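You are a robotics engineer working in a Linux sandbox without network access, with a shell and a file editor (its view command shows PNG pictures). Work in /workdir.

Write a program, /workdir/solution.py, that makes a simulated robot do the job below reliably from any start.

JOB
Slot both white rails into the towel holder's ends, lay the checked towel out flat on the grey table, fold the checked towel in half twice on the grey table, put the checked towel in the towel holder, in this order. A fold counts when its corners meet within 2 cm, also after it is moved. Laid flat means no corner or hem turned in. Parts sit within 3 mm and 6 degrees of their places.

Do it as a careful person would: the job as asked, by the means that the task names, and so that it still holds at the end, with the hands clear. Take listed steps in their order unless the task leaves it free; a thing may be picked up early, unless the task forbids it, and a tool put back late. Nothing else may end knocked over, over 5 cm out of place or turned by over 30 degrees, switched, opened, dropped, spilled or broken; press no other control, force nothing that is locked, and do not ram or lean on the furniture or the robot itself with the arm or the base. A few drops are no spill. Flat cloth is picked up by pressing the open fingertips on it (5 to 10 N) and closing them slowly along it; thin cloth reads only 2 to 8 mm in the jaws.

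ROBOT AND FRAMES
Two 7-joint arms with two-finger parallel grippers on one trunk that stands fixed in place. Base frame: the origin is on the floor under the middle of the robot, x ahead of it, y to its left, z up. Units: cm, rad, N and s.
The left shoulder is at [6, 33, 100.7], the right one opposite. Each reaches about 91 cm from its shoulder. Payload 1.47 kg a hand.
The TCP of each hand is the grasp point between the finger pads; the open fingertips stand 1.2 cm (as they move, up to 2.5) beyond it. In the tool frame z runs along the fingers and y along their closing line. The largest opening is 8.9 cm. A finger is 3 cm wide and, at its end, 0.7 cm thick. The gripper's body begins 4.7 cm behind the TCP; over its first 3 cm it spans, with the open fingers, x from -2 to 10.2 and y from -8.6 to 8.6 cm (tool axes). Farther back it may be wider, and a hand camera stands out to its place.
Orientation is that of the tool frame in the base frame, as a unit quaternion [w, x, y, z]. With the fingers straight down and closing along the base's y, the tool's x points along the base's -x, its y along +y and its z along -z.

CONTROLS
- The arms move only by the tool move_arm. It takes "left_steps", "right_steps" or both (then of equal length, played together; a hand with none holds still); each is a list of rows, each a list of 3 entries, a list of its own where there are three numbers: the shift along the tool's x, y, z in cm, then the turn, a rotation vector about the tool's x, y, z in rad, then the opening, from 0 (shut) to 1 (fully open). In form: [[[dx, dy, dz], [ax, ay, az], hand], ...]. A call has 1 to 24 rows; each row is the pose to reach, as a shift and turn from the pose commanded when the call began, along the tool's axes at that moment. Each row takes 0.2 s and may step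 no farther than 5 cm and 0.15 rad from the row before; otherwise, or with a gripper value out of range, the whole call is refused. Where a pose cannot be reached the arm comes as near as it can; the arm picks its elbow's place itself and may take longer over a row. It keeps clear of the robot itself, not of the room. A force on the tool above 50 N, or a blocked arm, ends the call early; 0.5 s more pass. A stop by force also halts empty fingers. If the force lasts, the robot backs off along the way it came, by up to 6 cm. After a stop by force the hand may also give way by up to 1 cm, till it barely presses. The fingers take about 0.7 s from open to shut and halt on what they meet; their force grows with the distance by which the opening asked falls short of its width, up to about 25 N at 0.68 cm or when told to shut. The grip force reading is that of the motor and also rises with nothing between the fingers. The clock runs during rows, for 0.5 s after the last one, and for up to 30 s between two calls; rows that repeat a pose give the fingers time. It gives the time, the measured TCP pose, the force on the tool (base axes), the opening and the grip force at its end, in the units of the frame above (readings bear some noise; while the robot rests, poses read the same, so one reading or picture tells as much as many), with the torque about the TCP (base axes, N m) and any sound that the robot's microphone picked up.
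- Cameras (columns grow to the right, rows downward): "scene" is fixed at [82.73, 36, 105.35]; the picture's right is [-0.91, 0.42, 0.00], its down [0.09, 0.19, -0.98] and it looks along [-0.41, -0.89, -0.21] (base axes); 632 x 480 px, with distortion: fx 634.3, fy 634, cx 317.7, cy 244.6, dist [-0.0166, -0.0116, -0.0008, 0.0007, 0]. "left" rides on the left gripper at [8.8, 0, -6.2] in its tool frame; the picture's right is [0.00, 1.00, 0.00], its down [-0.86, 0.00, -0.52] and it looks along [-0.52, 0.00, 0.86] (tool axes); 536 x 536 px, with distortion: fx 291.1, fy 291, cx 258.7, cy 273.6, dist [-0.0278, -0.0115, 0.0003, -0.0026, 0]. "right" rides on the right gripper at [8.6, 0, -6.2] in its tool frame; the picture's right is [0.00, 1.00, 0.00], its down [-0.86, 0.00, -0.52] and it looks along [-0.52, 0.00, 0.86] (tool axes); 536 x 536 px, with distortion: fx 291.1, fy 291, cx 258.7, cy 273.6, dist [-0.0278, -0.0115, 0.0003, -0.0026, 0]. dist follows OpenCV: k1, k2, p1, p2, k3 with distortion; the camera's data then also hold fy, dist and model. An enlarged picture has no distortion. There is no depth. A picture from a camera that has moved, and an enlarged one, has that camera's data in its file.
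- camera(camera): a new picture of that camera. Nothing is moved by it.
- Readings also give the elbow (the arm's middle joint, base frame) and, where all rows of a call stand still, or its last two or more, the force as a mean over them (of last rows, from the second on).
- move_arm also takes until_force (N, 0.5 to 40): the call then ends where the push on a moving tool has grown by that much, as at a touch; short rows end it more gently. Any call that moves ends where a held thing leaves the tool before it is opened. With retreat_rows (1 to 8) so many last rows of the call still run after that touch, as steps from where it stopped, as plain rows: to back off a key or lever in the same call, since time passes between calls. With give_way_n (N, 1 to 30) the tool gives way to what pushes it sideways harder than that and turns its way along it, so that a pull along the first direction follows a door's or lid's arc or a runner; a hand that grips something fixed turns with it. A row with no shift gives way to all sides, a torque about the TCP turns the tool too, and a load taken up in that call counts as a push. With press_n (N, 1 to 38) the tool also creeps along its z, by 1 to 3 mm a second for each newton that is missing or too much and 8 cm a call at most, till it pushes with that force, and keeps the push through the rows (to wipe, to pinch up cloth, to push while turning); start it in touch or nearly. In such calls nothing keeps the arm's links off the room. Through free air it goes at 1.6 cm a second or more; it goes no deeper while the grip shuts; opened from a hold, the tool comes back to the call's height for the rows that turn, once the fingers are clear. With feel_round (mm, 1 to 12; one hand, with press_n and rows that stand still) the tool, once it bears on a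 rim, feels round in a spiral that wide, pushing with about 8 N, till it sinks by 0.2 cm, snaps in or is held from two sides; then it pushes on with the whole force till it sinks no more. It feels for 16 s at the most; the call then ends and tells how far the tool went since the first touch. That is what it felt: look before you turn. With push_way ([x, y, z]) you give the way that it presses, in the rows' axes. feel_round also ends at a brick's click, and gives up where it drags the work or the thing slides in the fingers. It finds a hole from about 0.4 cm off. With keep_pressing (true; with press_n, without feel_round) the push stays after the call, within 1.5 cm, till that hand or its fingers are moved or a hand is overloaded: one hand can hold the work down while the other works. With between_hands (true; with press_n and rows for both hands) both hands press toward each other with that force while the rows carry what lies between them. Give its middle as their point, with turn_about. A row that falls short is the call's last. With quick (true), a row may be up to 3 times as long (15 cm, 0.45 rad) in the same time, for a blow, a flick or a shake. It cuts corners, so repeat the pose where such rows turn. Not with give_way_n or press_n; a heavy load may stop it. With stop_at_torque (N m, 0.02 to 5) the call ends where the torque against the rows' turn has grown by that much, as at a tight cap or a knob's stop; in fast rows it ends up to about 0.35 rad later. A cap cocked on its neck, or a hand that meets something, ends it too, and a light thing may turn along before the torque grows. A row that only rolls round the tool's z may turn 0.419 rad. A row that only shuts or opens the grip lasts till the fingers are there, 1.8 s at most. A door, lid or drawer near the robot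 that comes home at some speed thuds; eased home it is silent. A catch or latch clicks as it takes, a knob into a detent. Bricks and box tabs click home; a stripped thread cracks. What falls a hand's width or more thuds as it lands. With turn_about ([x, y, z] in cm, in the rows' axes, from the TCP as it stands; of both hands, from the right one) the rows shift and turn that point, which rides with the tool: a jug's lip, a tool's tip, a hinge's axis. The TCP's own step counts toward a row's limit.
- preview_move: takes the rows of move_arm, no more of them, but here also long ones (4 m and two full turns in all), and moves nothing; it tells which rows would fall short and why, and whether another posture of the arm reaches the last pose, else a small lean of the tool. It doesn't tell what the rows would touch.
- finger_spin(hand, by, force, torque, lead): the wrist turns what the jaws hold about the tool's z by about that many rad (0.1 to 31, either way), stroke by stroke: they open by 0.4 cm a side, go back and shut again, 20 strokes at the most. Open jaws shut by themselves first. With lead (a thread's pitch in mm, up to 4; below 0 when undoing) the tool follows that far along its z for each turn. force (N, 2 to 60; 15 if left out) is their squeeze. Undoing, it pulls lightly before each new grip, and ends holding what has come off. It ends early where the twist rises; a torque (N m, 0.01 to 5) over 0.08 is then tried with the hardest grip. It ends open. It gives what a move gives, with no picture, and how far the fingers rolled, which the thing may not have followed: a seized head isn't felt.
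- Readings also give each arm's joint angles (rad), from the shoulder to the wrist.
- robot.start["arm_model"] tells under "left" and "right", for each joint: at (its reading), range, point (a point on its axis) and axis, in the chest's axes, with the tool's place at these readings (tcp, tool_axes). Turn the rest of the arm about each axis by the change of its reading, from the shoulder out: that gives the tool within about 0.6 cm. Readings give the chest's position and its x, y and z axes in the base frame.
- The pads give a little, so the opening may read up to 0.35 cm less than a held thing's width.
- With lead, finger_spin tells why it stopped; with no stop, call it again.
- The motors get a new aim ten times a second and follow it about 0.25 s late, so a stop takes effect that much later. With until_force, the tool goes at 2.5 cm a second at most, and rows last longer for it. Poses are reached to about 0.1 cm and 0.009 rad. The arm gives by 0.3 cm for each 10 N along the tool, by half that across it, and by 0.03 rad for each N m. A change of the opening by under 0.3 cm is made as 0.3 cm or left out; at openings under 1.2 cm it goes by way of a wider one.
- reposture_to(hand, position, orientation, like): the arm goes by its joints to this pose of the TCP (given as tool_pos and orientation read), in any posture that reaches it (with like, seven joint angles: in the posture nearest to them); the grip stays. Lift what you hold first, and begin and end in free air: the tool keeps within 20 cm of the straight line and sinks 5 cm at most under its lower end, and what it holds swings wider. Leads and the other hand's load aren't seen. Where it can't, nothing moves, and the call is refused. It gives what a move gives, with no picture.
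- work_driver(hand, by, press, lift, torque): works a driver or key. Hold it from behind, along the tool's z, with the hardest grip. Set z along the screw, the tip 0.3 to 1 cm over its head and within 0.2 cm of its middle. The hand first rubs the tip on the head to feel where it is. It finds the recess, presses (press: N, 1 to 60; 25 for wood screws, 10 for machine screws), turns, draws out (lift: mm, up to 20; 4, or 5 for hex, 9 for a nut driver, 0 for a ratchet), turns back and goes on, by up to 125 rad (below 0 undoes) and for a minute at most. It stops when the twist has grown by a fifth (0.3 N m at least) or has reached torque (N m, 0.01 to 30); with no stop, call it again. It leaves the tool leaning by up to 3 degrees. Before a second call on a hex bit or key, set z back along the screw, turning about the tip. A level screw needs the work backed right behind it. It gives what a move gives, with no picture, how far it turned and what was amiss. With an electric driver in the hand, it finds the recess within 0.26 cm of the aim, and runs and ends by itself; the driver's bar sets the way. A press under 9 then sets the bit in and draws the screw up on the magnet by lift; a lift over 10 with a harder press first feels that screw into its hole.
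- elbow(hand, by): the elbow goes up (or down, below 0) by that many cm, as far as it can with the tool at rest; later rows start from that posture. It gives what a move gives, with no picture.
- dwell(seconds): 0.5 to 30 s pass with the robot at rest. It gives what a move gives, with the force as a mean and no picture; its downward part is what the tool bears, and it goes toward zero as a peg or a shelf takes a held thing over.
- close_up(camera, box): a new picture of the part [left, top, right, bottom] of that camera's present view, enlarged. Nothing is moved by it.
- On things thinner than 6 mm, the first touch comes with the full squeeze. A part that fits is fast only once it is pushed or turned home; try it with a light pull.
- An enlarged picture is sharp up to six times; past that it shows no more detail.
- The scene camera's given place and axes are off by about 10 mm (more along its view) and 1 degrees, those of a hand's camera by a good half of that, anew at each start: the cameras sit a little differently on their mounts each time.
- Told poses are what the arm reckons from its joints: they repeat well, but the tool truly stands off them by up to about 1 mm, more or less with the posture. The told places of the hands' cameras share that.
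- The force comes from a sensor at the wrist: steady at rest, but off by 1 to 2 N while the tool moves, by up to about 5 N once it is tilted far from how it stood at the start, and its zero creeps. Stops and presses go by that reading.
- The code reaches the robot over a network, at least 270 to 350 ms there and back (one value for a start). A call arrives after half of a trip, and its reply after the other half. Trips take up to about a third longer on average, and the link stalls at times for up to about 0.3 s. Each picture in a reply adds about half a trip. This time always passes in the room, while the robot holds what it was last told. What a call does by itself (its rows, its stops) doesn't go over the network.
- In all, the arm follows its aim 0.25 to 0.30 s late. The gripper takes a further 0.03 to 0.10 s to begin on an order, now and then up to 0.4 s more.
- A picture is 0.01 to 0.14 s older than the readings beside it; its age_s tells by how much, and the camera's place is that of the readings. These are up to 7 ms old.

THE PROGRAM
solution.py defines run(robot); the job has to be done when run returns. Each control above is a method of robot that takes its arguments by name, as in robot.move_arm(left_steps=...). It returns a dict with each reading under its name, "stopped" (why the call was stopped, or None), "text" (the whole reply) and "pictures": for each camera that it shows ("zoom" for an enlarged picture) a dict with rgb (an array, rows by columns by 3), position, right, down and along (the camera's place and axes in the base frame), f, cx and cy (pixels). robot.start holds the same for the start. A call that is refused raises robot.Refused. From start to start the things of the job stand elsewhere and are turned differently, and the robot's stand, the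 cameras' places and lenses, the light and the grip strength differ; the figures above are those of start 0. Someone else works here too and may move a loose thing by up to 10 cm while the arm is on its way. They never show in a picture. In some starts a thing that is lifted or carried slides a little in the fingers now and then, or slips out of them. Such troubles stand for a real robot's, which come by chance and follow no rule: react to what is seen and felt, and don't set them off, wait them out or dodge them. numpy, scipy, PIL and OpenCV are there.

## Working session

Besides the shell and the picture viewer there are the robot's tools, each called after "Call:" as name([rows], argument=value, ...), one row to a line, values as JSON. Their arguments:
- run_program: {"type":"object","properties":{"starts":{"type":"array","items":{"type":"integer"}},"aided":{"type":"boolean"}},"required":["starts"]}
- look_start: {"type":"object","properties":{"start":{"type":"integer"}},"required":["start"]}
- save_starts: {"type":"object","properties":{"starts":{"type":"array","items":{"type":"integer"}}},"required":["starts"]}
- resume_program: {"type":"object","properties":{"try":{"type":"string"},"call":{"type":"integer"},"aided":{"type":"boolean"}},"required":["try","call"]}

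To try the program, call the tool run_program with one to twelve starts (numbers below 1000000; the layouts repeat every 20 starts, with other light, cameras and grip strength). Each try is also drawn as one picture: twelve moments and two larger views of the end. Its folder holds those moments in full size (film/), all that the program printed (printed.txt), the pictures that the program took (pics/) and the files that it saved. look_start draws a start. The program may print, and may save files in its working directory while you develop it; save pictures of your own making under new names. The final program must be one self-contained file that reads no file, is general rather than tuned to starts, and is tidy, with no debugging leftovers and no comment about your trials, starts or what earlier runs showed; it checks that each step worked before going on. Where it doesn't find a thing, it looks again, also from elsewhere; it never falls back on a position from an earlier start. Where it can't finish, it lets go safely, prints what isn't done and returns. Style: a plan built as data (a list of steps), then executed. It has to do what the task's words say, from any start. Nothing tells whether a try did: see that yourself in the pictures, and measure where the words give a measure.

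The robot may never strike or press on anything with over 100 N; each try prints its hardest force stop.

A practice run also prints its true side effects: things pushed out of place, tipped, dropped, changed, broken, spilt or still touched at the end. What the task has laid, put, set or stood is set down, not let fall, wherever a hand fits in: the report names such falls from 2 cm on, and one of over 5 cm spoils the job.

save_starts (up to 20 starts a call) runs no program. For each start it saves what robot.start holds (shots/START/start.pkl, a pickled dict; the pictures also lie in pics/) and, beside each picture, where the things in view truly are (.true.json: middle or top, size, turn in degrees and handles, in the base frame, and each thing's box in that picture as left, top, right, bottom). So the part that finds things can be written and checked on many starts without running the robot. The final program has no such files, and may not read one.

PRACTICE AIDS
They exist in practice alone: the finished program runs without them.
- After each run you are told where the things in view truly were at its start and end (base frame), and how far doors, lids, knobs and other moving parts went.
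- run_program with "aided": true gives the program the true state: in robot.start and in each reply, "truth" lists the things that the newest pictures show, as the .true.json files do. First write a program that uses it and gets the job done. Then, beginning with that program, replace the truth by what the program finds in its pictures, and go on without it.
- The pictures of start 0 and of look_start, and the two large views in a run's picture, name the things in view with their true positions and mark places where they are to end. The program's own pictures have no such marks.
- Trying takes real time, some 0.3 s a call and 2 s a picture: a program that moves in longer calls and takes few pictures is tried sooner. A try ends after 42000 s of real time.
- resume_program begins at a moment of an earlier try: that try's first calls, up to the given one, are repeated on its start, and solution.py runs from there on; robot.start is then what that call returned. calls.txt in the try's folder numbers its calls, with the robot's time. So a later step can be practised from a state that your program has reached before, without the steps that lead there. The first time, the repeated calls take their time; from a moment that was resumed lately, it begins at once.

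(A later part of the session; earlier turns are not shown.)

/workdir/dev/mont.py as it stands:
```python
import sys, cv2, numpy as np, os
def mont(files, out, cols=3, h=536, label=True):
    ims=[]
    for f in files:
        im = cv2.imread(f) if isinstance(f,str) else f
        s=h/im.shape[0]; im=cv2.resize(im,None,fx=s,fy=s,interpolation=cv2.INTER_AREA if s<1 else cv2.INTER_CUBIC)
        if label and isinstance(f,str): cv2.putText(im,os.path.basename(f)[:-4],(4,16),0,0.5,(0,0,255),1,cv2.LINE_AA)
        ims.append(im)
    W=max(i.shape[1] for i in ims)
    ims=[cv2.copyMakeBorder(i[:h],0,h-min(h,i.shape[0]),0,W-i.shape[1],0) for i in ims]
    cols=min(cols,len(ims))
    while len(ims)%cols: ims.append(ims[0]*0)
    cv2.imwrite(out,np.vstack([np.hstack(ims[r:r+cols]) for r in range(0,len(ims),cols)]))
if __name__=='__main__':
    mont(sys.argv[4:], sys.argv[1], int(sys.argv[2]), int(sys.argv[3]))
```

```bash
cd /workdir && cat src/60_towel.py
```

```text
# ---------------------------------------------------------------- spreading the towel

SIDE = {"left": 1, "right": -1}
PRESS = 7.0
PINCH_GAP, PINCH_DEPTH, PINCH_INSET = 4.3, 4.1, 1.7
CORNER_DEPTH = {"left": 3.3, "right": PINCH_DEPTH}
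HOVER_Z = TABLE_Z + 9
CORNER_DROP, HEM_DROP = 52.0, 47.0
CLOSEST_LOW, CLOSEST_HIGH, UPRIGHT_REACH = 22.0, 13.0, 70.5
EASY_TWIST, SWING_ROWS, DRAG_HALF = 1.7, 6, 14.0
ONE_LAYER, ONE_FOLD, MANY_LAYERS = 0.09, 0.17, 0.65
CAMERAS_INWARD = {"left": PI / 2, "right": 3 * PI / 2}
Needs = collections.namedtuple("Needs", "turns zones spans")
LANE = Needs((-0.05, 0.55), (("anything", 7, (24, 24, 17, 17)), ("tall things", 3, (9, 33, 21, 21))),
             ((SHOULDER["left"], (22, 12), 46, 74), (SHOULDER["right"], (22, -12), 46, 74)))


class TowelHands:
    """The ways in which the hands take cloth up and let it go. turns holds each hand's yaw against the way ahead."""

    def __init__(self, arms):
        self.arms = arms
        self.turns = dict.fromkeys(HANDS, PI)

    def pair(self, spot, half, height, lean=0.0, gap=0.0):
        """Both hands side by side across a spot, their fingertips so high over the table.

        They lean ahead alike: by the given angle, or as far as the reach of either needs.
        """
        points, way = {hand: at_height(spot.at(0, SIDE[hand] * half), TABLE_Z + height) for hand in HANDS}, heading(spot.angle)
        needed = max(lean_to_reach(hand, points[hand] + [0, 0, 2.5], way=way) @ way for hand in HANDS)
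        return {hand: fingertips_at(hand, points[hand], spot.angle + self.turns[hand], gap, max(lean, min(needed, 0.8)) * way)
                for hand in HANDS}

    def work_jaws(self, hands, gaps, **options):
        """Takes the jaws through these openings; opening jaws keep their tips at one height."""
        start = {hand: (self.arms.pos(hand), self.arms.axes(hand)) for hand in hands}
        self.arms.play([{hand: (pos + axes[:, 2] * max(tip_length(gaps[0]) - tip_length(gap), 0), axes, gap)
                         for hand, (pos, axes) in start.items()} for gap in gaps], **options)

    def pinch(self, places, gap, least=ONE_FOLD, most=math.inf, **descent):
        """Presses the open fingertips on the cloth and closes them along it. places maps hands to a point and a yaw."""
        def over(z):
            return {hand: fingertips_at(hand, at_height(point, z), yaw, gap) for hand, (point, yaw) in places.items()}

        arms = self.arms
        arms.go(over(HOVER_Z), rest=1)
        arms.go(over(TABLE_Z + 0.4), step=1.2, **descent)
        self.work_jaws(places, [gap, *np.linspace(gap, 1.4, 6), 0.0], press_n=PRESS)
        log("pinch", [(hand, arms.fingertips(hand), arms.width(hand), arms.force(hand)[2], arms.here(hand).lean) for hand in places])
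        if any(excess(arms.width(hand), least, most) for hand in places):
            self.work_jaws(places, [0.0, *np.linspace(1.4, gap, 6), gap], press_n=PRESS)
            self.raise_hands(places, HOVER_Z)
            raise Missed("a pinch caught too little cloth or too much")
        arms.holding |= set(places)

    def move(self, *legs, **options):
        """Moves with cloth in the jaws, and makes sure that it is still there."""
        whole_way = self.arms.go(*legs, **options)
        log("  moved", self.arms.readings["t"], [(hand, self.arms.fingertips(hand), self.arms.width(hand)) for hand in sorted(self.arms.holding)])
        if any(self.arms.width(hand) < 0.07 for hand in self.arms.holding):
            raise Slipped("the towel has left the jaws")
        return whole_way

    def release(self, hands):
        self.arms.holding -= set(hands)
        self.arms.go({hand: self.arms.shifted(hand, 0, PINCH_GAP) for hand in hands})
        self.raise_hands(hands)

    def withdraw(self, hands, gap=1.5, back=4.0):
        """Opens the jaws a little and draws the fingers back along their length."""
        arms = self.arms
        arms.holding -= set(hands)
        arms.go({hand: arms.shifted(hand, 0, gap) for hand in hands})
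        with contextlib.suppress(OutOfReach):
            arms.go({hand: arms.shifted(hand, -back * arms.axes(hand)[:, 2]) for hand in hands}, step=1)

    def raise_hands(self, hands, z=HOVER_Z + 6):
        arms = self.arms
        arms.go({hand: arms.shifted(hand, np.array([0, 0, max(0.0, z - arms.fingertips(hand)[2])])) for hand in hands})

    def swing(self, stroke):
        """Swings the hanging towel by this stroke and back at its own pace, so that corners caught in its folds fall out."""
        start = {hand: (self.arms.pos(hand), self.arms.axes(hand)) for hand in self.arms.holding}
        self.arms.play([{hand: (pos + at_height(stroke * (1 - math.cos(phase)) / 2, 0), axes, 0.0) for hand, (pos, axes) in start.items()}
                        for phase in np.arange(1, 3 * SWING_ROWS + 1) * 2 * PI / SWING_ROWS], quick=True)
        self.arms.call("dwell", seconds=1.0)


class Spreader(TowelHands):
    """Finds the towel, opens it out and lays it flat."""

    def __init__(self, arms, eye):
        super().__init__(arms)
        self.eye = eye
        self.holder = self.table = self.lane = self.where = self.cloth = self.half = None
        self.strung_out = False

    def survey(self, holder):
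        """Finds the towel and the free part of the table, and chooses the lane in which it is to lie."""
        middle = np.array([52.0, holder.centre[1] + 40])
        views = [self.eye.look(middle + [0, aside], 55) for aside in (-10, 14)]
        self.holder, self.table = holder, Table(views, middle, holder)
        self.lane = next(self.table.spots(*LANE))
        self.where = self.lane.centre

    def observe(self, distance=46, z=CLOTH_Z):
        """The whole towel as seen from above; it is looked for all round where it was last."""
        self.arms.go({"left": PARKED["left"]})
        others = [self.lane.centre, self.holder.centre[:2], self.lane.at(-10, 25), self.lane.at(20), self.lane.at(-20)]
        for _ in range(8):
            try:
                view = self.eye.look(self.where, distance)
                cloth = Cloth(view, self.where, z)
                dump("cloth", (view, self.where))
            except Trouble:
                if not others:
                    raise
                self.where, distance = others.pop(0), 55
                continue
            self.where = cloth.centre
            if cloth.whole:
                self.cloth = cloth
                log("cloth", cloth.centre, cloth.area, [round(c.flaw, 1) for c in cloth.corners()[:4]])
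                return cloth
            distance = min(distance + 5, 58)
        raise Trouble("the towel could not be brought into view")

    def glance(self, point, height):
        """The towel near a point, seen from the right while the left hand holds it."""
        self.arms.go({"right": fingertips_at("right", at_height(point + [0, -2], TABLE_Z + height), PI / 2, FULL_GAP)}, rest=1)
        view = self.eye.snap()
        dump("cloth", (view, point))
        truth()
        return Cloth(view, point)

    def corner_grips(self, hand, corner, extra):
        """The ways to pinch a corner, each a cost, a point, a yaw and the turn that then points the cloth at the other hand.

        The jaws close along an edge, as the weave runs.
        """
        lane, lead, other = self.lane, corner.inward, self.arms.here(HANDS[hand == "left"])
        if hand == "right":
            lead = max([lead, *corner.edges], key=lambda way: way @ (self.arms.fingertips("left")[:2] - corner.tip))
        for (along, across), half_turns in itertools.product((corner.edges, corner.edges[::-1]), (0, 1)):
            point = corner.tip + (CORNER_DEPTH[hand] + extra / 2) * along + (PINCH_INSET + extra) * across
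            yaw = nearest_turn(angle_of(along) - PI / 2 + half_turns * PI, easy_yaw(hand, point), 2 * PI)
            aim = fingertips_at(hand, at_height(point, TABLE_Z), yaw, PINCH_GAP)
            tight = 1 - self.table.room(Spot(point, yaw).border(10.5, 4, 7.5, 7.5), "tall things").min()
            far = stretch(hand, aim.pos, orientation(yaw, aim.lean)) - WRIST_RANGE
            crowded = 12 - math.dist(point - LENS[0] * heading(yaw), other.pos[:2] - LENS[0] * heading(other.yaw))
            easy = easy_yaw(hand, lane.at(-8, SIDE[hand] * 14))
            wanted = nearest_turn(yaw + lane.angle - SIDE[hand] * PI / 2 - angle_of(lead), easy if hand == "left" else yaw, 2 * PI)
            held = np.clip(wanted, easy - EASY_TWIST, easy + EASY_TWIST)
            yield (0.15 * (yaw - easy_yaw(hand, point))**2 + 12 * abs(aim.lean @ along) +
                   1.5 * aim.lean @ aim.lean + max(tight, 0) + max(far, 0) + max(crowded, 0) / 3 + max(2 - self.table.room(point), 0) +
                   abs(wanted - held) + 0.3 * abs(along @ lead)), point, yaw, held - lane.angle

    def pinch_corner(self, hand, find_corners, complaint):
        """Pinches the handiest corner that is found. After a miss it looks again, tries another way and asks less of the grip."""
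        tried = []
        for extra, least, most in ((0.0, ONE_FOLD, MANY_LAYERS), (0.0, ONE_LAYER, MANY_LAYERS), (1.2, ONE_LAYER, math.inf)):
            ways = [(2 * corner.flaw + cost + sum(4 * math.cos(yaw - old_yaw)**2 + 1 for old, old_yaw in tried if math.dist(old, point) < 7),
                     point, yaw, turn)
                    for corner in find_corners() for cost, point, yaw, turn in self.corner_grips(hand, corner, extra)]
            if not ways:
                raise Trouble(complaint)
            cost, point, yaw, self.turns[hand] = min(ways, key=lambda way: way[0])
            log("grip", hand, cost, point, yaw, self.turns[hand])
            with contextlib.suppress(Missed, OutOfReach):
                return self.pinch({hand: (point, yaw)}, PINCH_GAP, least, most)
            self.raise_hands([hand])
            tried.append((point, yaw))
        raise Trouble("the towel's corner cannot be pinched")

    def tips(self, hand, point, height):
        return {hand: fingertips_at(hand, at_height(point, TABLE_Z + height), self.lane.angle + self.turns[hand], 0.0)}

    def abreast(self, ahead, half, height, lean=0.0):
        return self.pair(self.lane.moved(ahead), half, height, lean)

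    def distances(self, spot, half):
        """How far the hands would be from their shoulders, on either side of a spot."""
        return [np.linalg.norm(spot.at(0, SIDE[hand] * half) - SHOULDER[hand][:2]) for hand in HANDS]

    def nearest(self, ahead, half, least):
        """The place along the lane, no nearer than ahead, that keeps both hands so far from their shoulders."""
        while min(self.distances(self.lane.moved(ahead), half)) < least:
            ahead += 1
        return ahead

    def fetch(self, cloth):
        """Brings a towel that has fallen in or by the holder back to the lane."""
        arms = self.arms
        points, depth = cloth.chart.points[cloth.mask], ndimage.distance_transform_edt(cloth.mask)[cloth.mask]
        to_rim = abs((abs(self.holder.to_local(at_height(points, TABLE_Z))[:, :2]) - HOLDER_SIZE[:2] / 2).max(1))
        point = points[np.argmax(np.minimum(depth * cloth.chart.cell, 4) + np.minimum(to_rim, 8))]
        self.pinch({"right": (point, closing_yaw("right", point, heading(self.holder.angle)))}, 6.0, until_force=5)
        self.turns["right"] = PI
        self.move({"right": arms.shifted("right", np.array([0, 0, 45]))}, self.tips("right", self.lane.at(-5, -5), 48), step=3)
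        self.put_down()

    def heap_corners(self):
        """The corners of the towel as it lies. If it has been strung out, the end that hung lowest is a true one."""
        cloth = self.observe()
        if (abs(self.holder.to_local(at_height(cloth.centre, TABLE_Z))[:2]) < HOLDER_SIZE[:2] / 2 + 6).all():
            self.fetch(cloth)
            cloth = self.observe()
        self.arms.go({"right": PARKED["right"]})
        corners, tail = cloth.corners(), cloth.tip_toward(-heading(self.lane.angle))
        return corners + [replace(tail, flaw=min(tail.flaw, 0.4) if self.strung_out else 9.0)]

    def take_corner(self):
        self.pinch_corner("left", self.heap_corners, "no corner of the towel is in sight")
        self.strung_out = False

    def swing_by_corner(self, hand):
        middle = self.lane.at(-6)
        stroke = 24 * SIDE[hand] * left_of(outward(hand, middle))
        self.move({hand: self.arms.shifted(hand, np.array([0, 0, 12]))}, self.tips(hand, middle - stroke / 2, CORNER_DROP + 5), step=3, rest=1)
        self.swing(stroke)

    def take_diagonal(self):
        """Hangs the towel from the left hand, brushes its lowest corner along the table and takes that with the right."""
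        line = Spot(self.lane.at(-9, -3), self.lane.angle + 1.1).moved(26)
        self.swing_by_corner("left")
        self.move(self.tips("left", line.at(-39), CORNER_DROP + 4), step=2.5, rest=3)
        self.move(self.tips("left", line.at(-37), CORNER_DROP), self.tips("left", line.at(-21), CORNER_DROP - 6),
                  self.tips("left", line.centre, 28), step=2.5)

        def tail():
            corner = self.glance(line.at(-28), 22).tip_toward(-heading(line.angle))
            log("tail", corner.tip, corner.flaw, np.linalg.norm(corner.tip - line.centre))
            return [corner] if corner.flaw < TRUE_CORNER or math.dist(corner.tip, line.centre) > 22 else []

        self.pinch_corner("right", tail, "the towel does not hang from a corner")
        if math.dist(self.arms.fingertips("right")[:2], line.centre) < 18:
            self.release(["left"])
            self.move({"right": self.arms.shifted("right", np.array([0, 0, 18]))}, step=3)
            raise Trouble("the left hand had no true corner")

    def tauten(self, spot):
        """Draws the hands apart till the cloth between them pulls; gives half of a span that is just short of that."""
        self.move({"right": self.arms.shifted("right", np.array([0, 0, 8]))}, self.pair(spot, 11.3, 32), step=3)
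        self.move(self.pair(spot, 26, 32), step=0.5, until_force=4)
        span = np.linalg.norm(self.arms.fingertips("left") - self.arms.fingertips("right"))
        log("taut", span, self.arms.force("left"), self.arms.force("right"))
        return span / 2 - 0.5

    def lay_flaps(self, spot):
        """Lays the two corners that hang between the hands on the table, and frees the right hand."""
        line = spot.moved(0, self.half - 24.5)
        self.move(self.pair(line.moved(9), self.half, 30), step=2, rest=3)
        self.move(*[self.pair(line.moved(ahead), self.half, height) for ahead, height in ((7, 27), (-3, 22), (-14, 11))], step=2.5)
        with contextlib.suppress(OutOfReach):
            self.move({**self.tips("left", spot.at(-13, 24), 11), **self.tips("right", spot.at(-15, -11), 2)}, step=2.5)
        self.release(["right"])

    def take_hem(self):
        """Stretches the diagonal, and then trades the right hand's corner for the one next to the left hand's."""
        spot = self.lane.moved(self.nearest(-21, 11, CLOSEST_LOW) + 15)

        def next_corner():
            corners = self.glance(spot.at(4, 3), 30).corners()
            log("flaps", [(np.round(spot.locate(c.tip), 1), c.flaw) for c in corners[:5]])
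            return [corner for corner in corners if corner.flaw < 2.3 and np.linalg.norm(corner.tip - spot.at(2, 9)) < 9]

        self.half = self.tauten(spot)
        if self.half > TOWEL_WIDTH / 2:
            self.lay_flaps(spot)
            self.pinch_corner("right", next_corner, "no corner lies next to the held one")
            self.half = self.tauten(spot)
        if self.half > TOWEL_WIDTH / 2:
            raise Trouble("the corners in hand do not end one hem")

    def hang(self):
        """Lifts the towel clear by both hands and swings it out."""
        self.move(self.abreast(self.nearest(-24, self.half, CLOSEST_LOW) + 14, self.half, HEM_DROP + 1), step=3, rest=1)
        self.swing(-14 * heading(self.lane.angle))

    def lay_back(self):
        """Lays the towel down toward the robot, so that its free hem lies open; the rest piles up at the lane's near end."""
        half, lane = self.half, self.lane
        self.hang()
        start = self.farthest(half, 73)
        run = min(start - 17 - self.nearest(-26, half, CLOSEST_LOW), 36)
        path = [(start - 3, 43.5), (start - 17, 38), (start - 17 - run, 38 - run), (start - 17 - run + min(36 - run, 6), 2)]
        self.move(self.abreast(start, half, HEM_DROP - 1), step=2.5, rest=3)
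        self.move(*[self.abreast(ahead, half, height) for ahead, height in path], step=2.5)
        self.release(HANDS)
        self.where = lane.at(start - 15 - run / 2)

    def drag(self, spot, distance):
        """Presses the closed fingertips of both hands on the cloth beside a spot, and draws it so far ahead."""
        def over(ahead, height):
            return self.pair(spot.moved(ahead), DRAG_HALF, height)

        self.turns = dict(CAMERAS_INWARD)
        self.arms.go(self.pair(spot.moved(-5), DRAG_HALF + 2, 20), over(0, 3), rest=1)
        self.arms.go(over(0, 0.4), step=1.2)
        self.arms.step_through([over(ahead, 0.1) for ahead in [0, 0, *np.linspace(0, distance, min(8 + round(abs(distance)), 22))]], press_n=PRESS)
        log("dragged", [(hand, self.arms.fingertips(hand), self.arms.force(hand), self.arms.here(hand).lean) for hand in HANDS])
        self.raise_hands(HANDS)
        self.where = self.where + distance * heading(spot.angle)

    def farthest(self, half, reach):
        """The last place along the lane that keeps both hands within this reach of their shoulders."""
        return max(ahead for ahead in range(-20, 27) if max(self.distances(self.lane.moved(ahead), half)) < reach)

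    def lay_away(self):
        """Lays the towel down away from the robot, and undoes the pinches by opening the jaws while they press."""
        half, lane = self.half, self.lane
        start = self.nearest(-33, half, CLOSEST_HIGH)
        end = min(self.farthest(half, UPRIGHT_REACH - 2), max(start + 47, 15))
        self.move(self.abreast(start, half, 45), step=2, rest=3)
        self.move(self.abreast(start + 2, half, 42), self.abreast(start + 14, half, 36.5), self.abreast(end - 2, half, 3, 0.45), step=2.5)
        self.move(self.abreast(end, half, 0.5, 0.45), self.abreast(end, half, 0.4), step=0.8)
        truth('scene')
        self.arms.holding.clear()
        self.work_jaws(HANDS, [0.0] * 3 + [*np.linspace(1.4, PINCH_GAP + 0.5, 7), PINCH_GAP + 0.5], press_n=PRESS)
        self.raise_hands(HANDS)
        self.where = lane.at(end - 19)

    def relay(self, cloth):
        """Takes the towel by its far hem and lays it out. A hem beyond the upright hands' reach is only drawn nearer."""
        hem = cloth.hem_toward(heading(self.lane.angle))
        if hem is None:
            raise Trouble("the towel's far hem does not lie open")
        insets = {hand: PINCH_INSET + 2.7 * (cloth.gap_to(hem.at(0, SIDE[hand] * TOWEL_WIDTH / 2)) > 1.2) for hand in HANDS}
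        spot = hem.moved(-PINCH_DEPTH, (insets["right"] - insets["left"]) / 2)
        self.half, self.turns = (TOWEL_WIDTH - sum(insets.values())) / 2, dict(CAMERAS_INWARD)
        beyond = max(self.distances(spot, self.half)) - UPRIGHT_REACH
        log("relay", hem.centre, hem.angle, insets, beyond)
        if beyond > 0:
            self.drag(hem.moved(-15), -1.1 * beyond - 3)
            raise Missed("the hem was out of reach")
        self.arms.go(self.pair(spot.moved(-5), self.half + 2, 20, gap=PINCH_GAP))
        self.pinch({hand: (spot.at(0, SIDE[hand] * self.half), spot.angle + self.turns[hand]) for hand in HANDS}, PINCH_GAP)
        self.half -= 0.2
        self.move(self.pair(spot.moved(-5), self.half, 12), step=3)
        self.hang()
        self.lay_away()

    def smooth(self, cloth):
        """Draws the towel straight, and to the middle of the lane, by the very edge of its far hem."""
        right, left = sorted(sorted(cloth.quadrangle()[0], key=lambda corner: self.lane.locate(corner)[0])[2:],
                             key=lambda corner: self.lane.locate(corner)[1])
        hem = Spot((left + right) / 2, angle_of(left - right) - PI / 2)
        right, left = (cloth.outline[np.argsort(np.linalg.norm(cloth.outline - hem.at(0, side * DRAG_HALF), axis=1))[:20]].mean(0)
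                       for side in (-1, 1))
        hem = Spot((left + right) / 2, angle_of(left - right) - PI / 2)
        log("smooth", hem.centre, hem.angle, np.linalg.norm(left - right))
        if math.cos(hem.angle - self.lane.angle) > 0.9:
            self.drag(hem.moved(-0.8), np.clip(TOWEL_LENGTH / 2 - self.lane.locate(hem.centre)[0], 4, 16))

    def is_flat(self, cloth):
        corners, stray = cloth.quadrangle()
        sides = np.linalg.norm(corners - np.roll(corners, -1, 0), axis=1)
        log("flat?", sides, stray, [cloth.gap_to(corner) for corner in corners], corners.ravel())
        return (stray < 1.1 and max(cloth.gap_to(corner) for corner in corners) < 1.1 and
                (abs(sides - [TOWEL_LENGTH, TOWEL_WIDTH] * 2) < 1.0).all())

    def lay_flat(self):
        """Lays the towel down and smooths it, again and again, till it is seen to be flat."""
        smoothings = 0
        for _ in range(12):
            cloth = self.observe()
            truth()
            if self.is_flat(cloth):
                return
            try:
                if smoothings:
                    smoothings -= 1
                    self.smooth(cloth)
                else:
                    self.relay(cloth)
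                    smoothings = 2
            except (Missed, Slipped):
                self.put_down()
        raise Trouble("the towel does not come to lie flat")

    def string_out(self, hand):
        """Lays the towel that hangs from this hand along the lane, so that its lowest end lies open."""
        start = self.nearest(-27, 0, CLOSEST_LOW)
        end = max(ahead for ahead in range(-20, 21) if np.linalg.norm(self.lane.at(ahead) - SHOULDER[hand][:2]) < 82)
        self.swing_by_corner(hand)
        self.move(self.tips(hand, self.lane.at(start), CORNER_DROP + 4), step=2.5, rest=3)
        self.move(*[self.tips(hand, self.lane.at(ahead), height)
                    for ahead, height in ((start + 2, CORNER_DROP), (start + 18, CORNER_DROP - 7), (end, 2.5))], step=2.5)
        self.strung_out = True

    def put_down(self):
        """Frees the hands. If one still holds the towel, it first sets it down in the lane."""
        arms = self.arms
        keepers = [hand for hand in HANDS if hand in arms.holding and arms.width(hand) > 0.07][:1]
        arms.holding = set(keepers)
        others = [hand for hand in HANDS if hand not in keepers]
        self.release(others)
        arms.go({hand: PARKED[hand] for hand in others})
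        self.where, self.turns = self.lane.centre, dict.fromkeys(HANDS, PI)
        for hand in keepers:
            tips = arms.fingertips(hand)
            way = np.linspace(tips[:2], self.lane.centre, 20)
            spot = way[np.argmax(np.minimum(self.table.room(way, "tall things") - 13, self.table.room(way) - 3).clip(None, 0))]
            with contextlib.suppress(Slipped):
                if tips[2] < TABLE_Z + 15:
                    self.move(self.tips(hand, spot, 12), self.tips(hand, spot, 2.5), step=2)
                else:
                    self.string_out(hand)
            self.release([hand])
```

```bash
cd /workdir && cat src/30_holder.py | head -300; cat dev/pic.sh; grep -n "def resume" -A12 dev/mkstate.py | head -40
```

```text
# ---------------------------------------------------------------- seeing the holder and the rails

HOLDER_SIZE = np.array([34.0, 23.0, 5.0])
BOARD = 0.8
FLOOR_Z, RIM_Z = TABLE_Z + BOARD, TABLE_Z + HOLDER_SIZE[2]
SLOT_OFFSET, SLOT_WIDTH, RIB = 15.6, 1.8, 0.4
RAIL_SIZE, RAIL_ROUNDING = np.array([21.2, 1.4, 4.2]), 0.13
MOUNT_SPREAD = np.array([0.01, 0.01, 0.01, 0.5, 0.5, 0.8])
BOX_EDGES = [(a, a | bit) for a in range(8) for bit in (1, 2, 4) if not a & bit]
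BOX_CORNERS = np.array([[(k >> axis & 1) - 0.5 for axis in range(3)] for k in range(8)])


FIXED = (0.0,) * 6
ON_TABLE = (1.0, 1.0, 0.0, 0.0, 0.0, 0.1)
CLOSE_BY = (0.5, 0.5, 0.2, 0.003, 0.003, 0.02)
IN_JAWS = (1.0, 0.2, 0.5, 0.0, 0.05, 0.0)
FALLEN = (1.0, 1.0, 1.0, 0.03, 0.1, 0.1)


@dataclass
class Body:
    """A rigid thing made of boxes, each a middle and a size in the thing's own axes.

    The thing reaches by rounding beyond its boxes. play tells how freely it may be shifted along and
    turned about its axes to fit a picture.
    """
    boxes: list
    white: bool
    centre: np.ndarray
    axes: np.ndarray
    rounding: float = 0.0
    play: tuple = ON_TABLE

    @property
    def angle(self):
        return angle_of(self.axes[:, 0])

    def moved(self, change):
        return replace(self, centre=self.to_world(change[:3]),
                       axes=self.axes @ Rotation.from_rotvec(change[3:]).as_matrix())

    def to_world(self, local):
        return self.centre + np.asarray(local) @ self.axes.T

    def to_local(self, points):
        return (np.asarray(points) - self.centre) @ self.axes

    def depth(self, origin, rays):
        """How far along each ray the thing is met, or infinity."""
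        start, rays = self.to_local(origin), rays @ self.axes + 1e-12
        nearest = np.full(len(rays), np.inf)
        for middle, size in self.boxes:
            one, other = (middle - size / 2 - start) / rays, (middle + size / 2 - start) / rays
            enter, leave = np.minimum(one, other).max(1), np.maximum(one, other).min(1)
            nearest = np.where((enter < leave) & (enter > 0), np.minimum(nearest, enter), nearest)
        return nearest

    def edge_points(self, spacing):
        """Points along the edges and the edges' directions there, in the thing's own axes."""
        points, ways = [], []
        for middle, size in self.boxes:
            corners = middle + BOX_CORNERS * size
            for a, b in BOX_EDGES:
                span = corners[b] - corners[a]
                count = max(5, int(np.linalg.norm(span) / spacing))
                points.append(corners[a] + span * np.linspace(0, 1, count + 2)[1:-1, None])
                ways.append(np.tile(unit(span), (count, 1)))
        return np.concatenate(points), np.concatenate(ways)


def level_axes(angle):
    return Rotation.from_euler("z", angle).as_matrix()


def holder_at(centre, angle):
    length, width, height = HOLDER_SIZE
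    boxes = [([0, 0, BOARD / 2], [length, width, BOARD])]
    for side in (1, -1):
        boxes.append(([0, side * (width - BOARD) / 2, height / 2], [length, BOARD, height]))
        for end in (1, -1):
            boxes.append(([end * (SLOT_OFFSET + (SLOT_WIDTH + RIB) / 2), side * (width - 3 * BOARD) / 2, height / 2],
                          [RIB, BOARD, height]))
    return Body(list(np.array(boxes, float)), False, at_height(centre, TABLE_Z), level_axes(angle))


def rail_at(centre, angle, ground=FLOOR_Z):
    return Body([(np.zeros(3), RAIL_SIZE - 2 * RAIL_ROUNDING)], True, at_height(centre, ground + RAIL_SIZE[2] / 2),
                level_axes(angle), RAIL_ROUNDING)


def rail_in_slot(holder, end):
    return rail_at(holder.to_world([end * SLOT_OFFSET, 0, 0]), holder.angle + PI / 2)


def is_wood(tones):
    red, yellow = tones[..., 0], tones[..., 1]
    return (red > 0.12) & (yellow > 0.05) & (yellow < 1.6 * red)


def spot_holder(view, near):
    """A rough pose of the holder, or None."""
    chart = Chart(near, 50, 0.4)
    tones, seen = chart.draw(view, TABLE_Z + 2.5)
    wood = ndimage.binary_fill_holes(chart.tidy(chart.tidy(is_wood(tones) & seen, 0.4, 0.8), 2.8, 0.4))
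    patches = chart.patches(chart.tidy(wood, 0.4, 3.0), 150)
    return holder_at(*chart.box_round(patches[0])[:2]) if patches else None


def locate_holder(view, rough):
    """The holder fitted to a picture, and the share of its outline found.

    A slotted rail hides the end of the floor, so the lengthwise place is first taken from the walls' tops.
    """
    holder = fit_bodies([view], [rough], view.mount, reaches=(16, 8))[0][0]
    along = np.arange(-22, 22.01, 0.1)
    tops = [[(x, side * (HOLDER_SIZE[1] - BOARD) / 2, HOLDER_SIZE[2]) for x in along] for side in (1, -1)]
    tones, seen = view.tones(holder.to_world(tops))
    wooden = np.where(seen, np.clip(tones[..., 0] / 0.1 - 1, -1, 1), 0).sum(0)
    shift = max(np.arange(-3.5, 3.51, 0.1), key=lambda x: wooden[abs(along - x) < HOLDER_SIZE[0] / 2].sum())
    bodies, _, shares = fit_bodies([view], [holder.moved([shift, 0, 0, 0, 0, 0])], view.mount, reaches=(4, 2, 2))
    return bodies[0], shares[0]


def is_seated(view, holder, end):
    """Whether a rail is down in this slot: its inner face shows pale, and its outline is in place."""
    home = rail_in_slot(holder, end)
    face = np.array([[(along, end * RAIL_SIZE[1] / 2, up) for along in range(-9, 10)] for up in (-1.2, 0, 1.2)])
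    floor = [[(x, y, BOARD) for x in range(-14, 15, 2)] for y in range(-9, 10, 2)]
    face_hue, floor_hue = (paleness(view.colours(view.project(points)))
                           for points in (home.to_world(face), holder.to_world(floor)))
    covered = np.mean(face_hue > np.percentile(floor_hue, 30) + 0.07)
    bodies, _, shares = fit_bodies([view], [home, replace(holder, play=FIXED)], view.mount, reaches=(4, 2))
    log("  end", end, covered, np.median(face_hue), np.percentile(floor_hue, 30), shares[0], home.to_local(bodies[0].centre), math.degrees(bodies[0].angle - home.angle))
    return (covered > 0.3 and shares[0] > 0.55 and np.linalg.norm(bodies[0].centre - home.centre) < 0.4 and
            abs(nearest_turn(bodies[0].angle - home.angle, 0)) < 0.025)


def spot_rails(view, holder, filled=()):
    """Rough poses of the loose rails in and about the holder: bright bars, sought in every direction."""
    chart = Chart(holder.centre, 34, 0.25)
    tones, seen = chart.draw(view, FLOOR_Z + RAIL_SIZE[2] - 0.5)
    blue = tones[..., 2] - tones[..., 1]
    wood = is_wood(tones) & seen
    if not wood.any():
        return []
    inside = chart.fill(rectangle(holder.centre, holder.angle, HOLDER_SIZE[0] + 6, HOLDER_SIZE[1]))
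    levels = [min(np.median(blue[wood]), -0.2), 0.0, max(np.percentile(blue[inside & seen], 98), 0.2)]
    white = np.where(seen, np.interp(blue, levels, [0, 0.55, 1]), 0.55).astype(np.float32)
    for end in filled:
        inside &= ~chart.fill(rectangle(rail_in_slot(holder, end).centre, holder.angle, 5, HOLDER_SIZE[1]))
    stencil = Chart((0, 0), 13, chart.cell)
    shapes = list(itertools.product(holder.angle + np.radians(np.arange(0, 180, 3)), RAIL_SIZE[1:]))
    scores = []
    for angle, width in shapes:
        bar = stencil.fill(rectangle((0, 0), angle, RAIL_SIZE[0], width))
        tips = stencil.fill(rectangle((0, 0), angle, RAIL_SIZE[0] + 2, width)) & ~bar
        flanks = [stencil.fill(rectangle(side * (width / 2 + 1.4) * left_of(heading(angle)), angle, RAIL_SIZE[0], 1.4))
                  for side in (1, -1)]
        bar, tips, *flanks = (cv2.filter2D(white, -1, np.float32(part / part.sum())) for part in [bar, tips] + flanks)
        scores.append((bar - 0.85 * np.maximum(*flanks) - 0.15 * np.minimum(*flanks) - 0.1 * tips) * inside)
    scores, rails = np.array(scores), []
    while len(rails) + len(filled) < 2 and scores.max() > 0.2:
        k, row, column = np.unravel_index(scores.argmax(), scores.shape)
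        log("  spotted", float(scores.max()), shapes[k][1])
        rails.append(rail_at(chart.points[row, column], shapes[k][0]))
        scores[:, chart.fill(rectangle(rails[-1].centre, shapes[k][0], 2 * RAIL_SIZE[0], 5.0))] = 0
    return rails


def resting_poses(view, rough):
    """How a rail spotted in this picture may rest: on edge or on its side, each end on the floor or propped up."""
    lens = view.pose()[0]
    rays = rough.to_world(RAIL_SIZE * [[0.5, 0, 0.4], [-0.5, 0, 0.4]]) - lens
    for roll, height in ((0.0, RAIL_SIZE[2]), (-PI / 2, RAIL_SIZE[1])):
        for props in ((0, 0), (0, 4.2), (4.2, 0), (0, 2), (2, 0), (4.2, 4.2)):
            tops = lens + rays * ((FLOOR_Z + height + np.array(props) - lens[2]) / rays[:, 2])[:, None]
            along = unit(tops[0] - tops[1])
            axes = level_axes(angle_of(along)) @ Rotation.from_euler("xy", [roll, -math.asin(along[2])]).as_matrix()
            yield replace(rough, centre=tops.mean(0) - [0, 0, height / 2], axes=axes, play=FALLEN)


def locate_rail(views, rough, others):
    """The pose of a loose rail that fits the pictures best, and the share of its outline found."""
    best, best_share = None, 0.0
    for guess in resting_poses(views[0], rough):
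        bodies, _, shares = fit_bodies(views, [guess] + others, views[0].mount, reaches=(14, 7, 3, 2))
        log("  guess", shares[0], others[-1].to_local(bodies[0].centre), bodies[0].axes[2])
        if shares[0] > best_share:
            best, best_share = bodies[0], shares[0]
        if best_share > 0.85:
            break
    return best, best_share


def paleness(colours, black=30):
    """High for white and grey, low for wood and for what is darker than black."""
    return colours[..., 2] / (colours[..., 0] + black)


def find_steps(colours, by_hue, black):
    """Where each row of colours steps from dark or wooden to pale, and whether it does."""
    if by_hue:
        profiles = 200 * paleness(ndimage.gaussian_filter1d(colours, 3.0, axis=1), black)
    else:
        change = colours[:, -6:].mean(1) - colours[:, :6].mean(1)
        profiles = np.einsum("ijk,ik->ij", colours, change) / (np.linalg.norm(change, axis=1, keepdims=True) + 1)
        profiles *= (paleness(colours[:, -6:].mean(1), black) > paleness(colours[:, :6].mean(1), black) + 0.06)[:, None]
    slopes = ndimage.gaussian_filter1d(profiles, 3.0, order=1)
    peaks = slopes[:, 8:-8].argmax(1) + 8
    before, top, after = (slopes[np.arange(len(peaks)), peaks + k] for k in (-1, 0, 1))
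    return (peaks + 0.5 * (before - after) / np.minimum(before - 2 * top + after, -1e-6),
            (top > 0.8) & (top >= before) & (top >= after))


def match_edges(view, mount, bodies, reach):
    """Finds, within reach pixels of where the bodies' outlines should be, where they are in the picture.

    Gives for each body its outline points (own axes), the pixels found, the outline's normals there,
    and the number of points that were sought.
    """
    place, _ = view.pose(mount)
    offsets = np.arange(-reach - 2, reach + 2.01, 0.25)
    matches = []
    for body in bodies:
        local, ways = body.edge_points(0.6)
        points, ways = body.to_world(local), ways @ body.axes.T
        rays = points - place
        aside = np.cross(rays, ways)
        aside *= (np.linalg.norm(rays, axis=1) / view.focal[0] / (np.linalg.norm(aside, axis=1) + 1e-9))[:, None]

        def pale_at(shift):
            depths = np.array([other.depth(place, rays + shift * aside) for other in bodies])
            whites = np.array([other.white for other in bodies])[depths.argmin(0)]
            return np.where(np.isinf(depths.min(0)), 1.0, whites)

        rise = pale_at(0.05) - pale_at(-0.05)
        hidden = np.min([other.depth(place, rays) for other in bodies], axis=0) < 0.999
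        pixels = view.project(points, mount)
        usable = (rise != 0) & (rise == pale_at(2.5) - pale_at(-2.5)) & ~hidden & view.clear(pixels)
        if not usable.any():
            matches.append((local[:0], pixels[:0], pixels[:0], 0))
            continue
        tangents = view.project(points + 0.1 * ways, mount) - pixels
        normals = tangents[:, ::-1] * [-1, 1] / (np.linalg.norm(tangents, axis=1, keepdims=True) + 1e-9)
        normals *= np.sign(np.sum(normals * (view.project(points + aside, mount) - pixels), 1) * rise)[:, None]
        local, pixels, normals = local[usable], pixels[usable], normals[usable]
        rim = view.project(points + body.rounding * aside / np.linalg.norm(aside, axis=1, keepdims=True), mount)
        bulge = abs(np.sum((rim[usable] - pixels) * normals, 1))
        lines = pixels[:, None] + (offsets - bulge[:, None])[..., None] * normals[:, None]
        shifts, good = find_steps(view.colours(lines), reach > 2, 30 if body.white else 3)
        matches.append((local[good], (pixels + (offsets[0] + 0.25 * shifts[:, None]) * normals)[good], normals[good], len(local)))
    return matches


def fit_bodies(views, bodies, mount, calibrate=False, reaches=(8, 4, 2, 2)):
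    """Shifts and turns the bodies on the table till their outlines fit the pictures.

    With calibrate, the camera's mount is fitted too. Gives the bodies, the mount, and for each body the
    share of its outline that was found in its place.
    """
    scale = np.concatenate([body.play for body in bodies] + [MOUNT_SPREAD * calibrate])
    free = scale > 0
    for reach in reaches:
        matches = [match_edges(view, mount, bodies, reach) for view in views]

        def unpack(values):
            changes = np.zeros(len(scale))
            changes[free] = values * scale[free]
            return [body.moved(change) for body, change in zip(bodies, changes.reshape(-1, 6))], mount + changes[-6:]

        def misses(values):
            moved, trial = unpack(values)
            return [np.concatenate([np.sum((view.project(body.to_world(found[k][0]), trial) - found[k][1]) *
                                           found[k][2], 1) for view, found in zip(views, matches)])
                    for k, body in enumerate(moved)]

        def cost(values):
            miss = np.concatenate(misses(values))
            return np.concatenate([miss / (1 + (8 * miss / reach)**2)**0.25, 0.2 * reach * values,
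                                   math.sqrt(2 * reach) * unpack(values)[1] / MOUNT_SPREAD])

        values = optimize.least_squares(cost, np.zeros(free.sum()), max_nfev=20).x
        shares = [np.sum(abs(miss) < 1.4) / max(12, sum(found[k][3] for found in matches))
                  for k, miss in enumerate(misses(values))]
        bodies, mount = unpack(values)
    return bodies, mount, shares


#!/bin/bash
cd /workdir; date; R=$(ls -d runs/* | tail -1); grep -v -E "^spot|moved|stow ways|peek" $R/log.txt | cut -c1-200; python3 dev/mont.py tmp/m.png ${1:-4} ${2:-320} $(ls $R/pics/*.png | grep -v -E "/000_|scene" | sort)
15:def resume(robot):
16-    import zlib, base64
17-    arms = Arms(robot); plan = make_plan(arms)
18-    run, blob = STATES[min(STATES, key=lambda t: abs(t - robot.start['t']))]
19-    restore(pickle.loads(zlib.decompress(base64.b64decode(blob))))
20-    table = _ARMS[3].table
21-    if table is not None:
22-        c = table.chart; c.points = c.origin + c.cell * np.moveaxis(np.indices((c.size, c.size)), 0, -1)
23-        table._to = {k: v.astype(float) for k, v in table._to.items()}
24-    return (int(run.split('start')[1]), plan, *_ARMS)
25-def own():
26-    return np.array([t for t in _ARMS[0].call('camera', camera='scene')['truth'] if t['name'] == 'checked towel'][0]['own_corners'])
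27-''')
```

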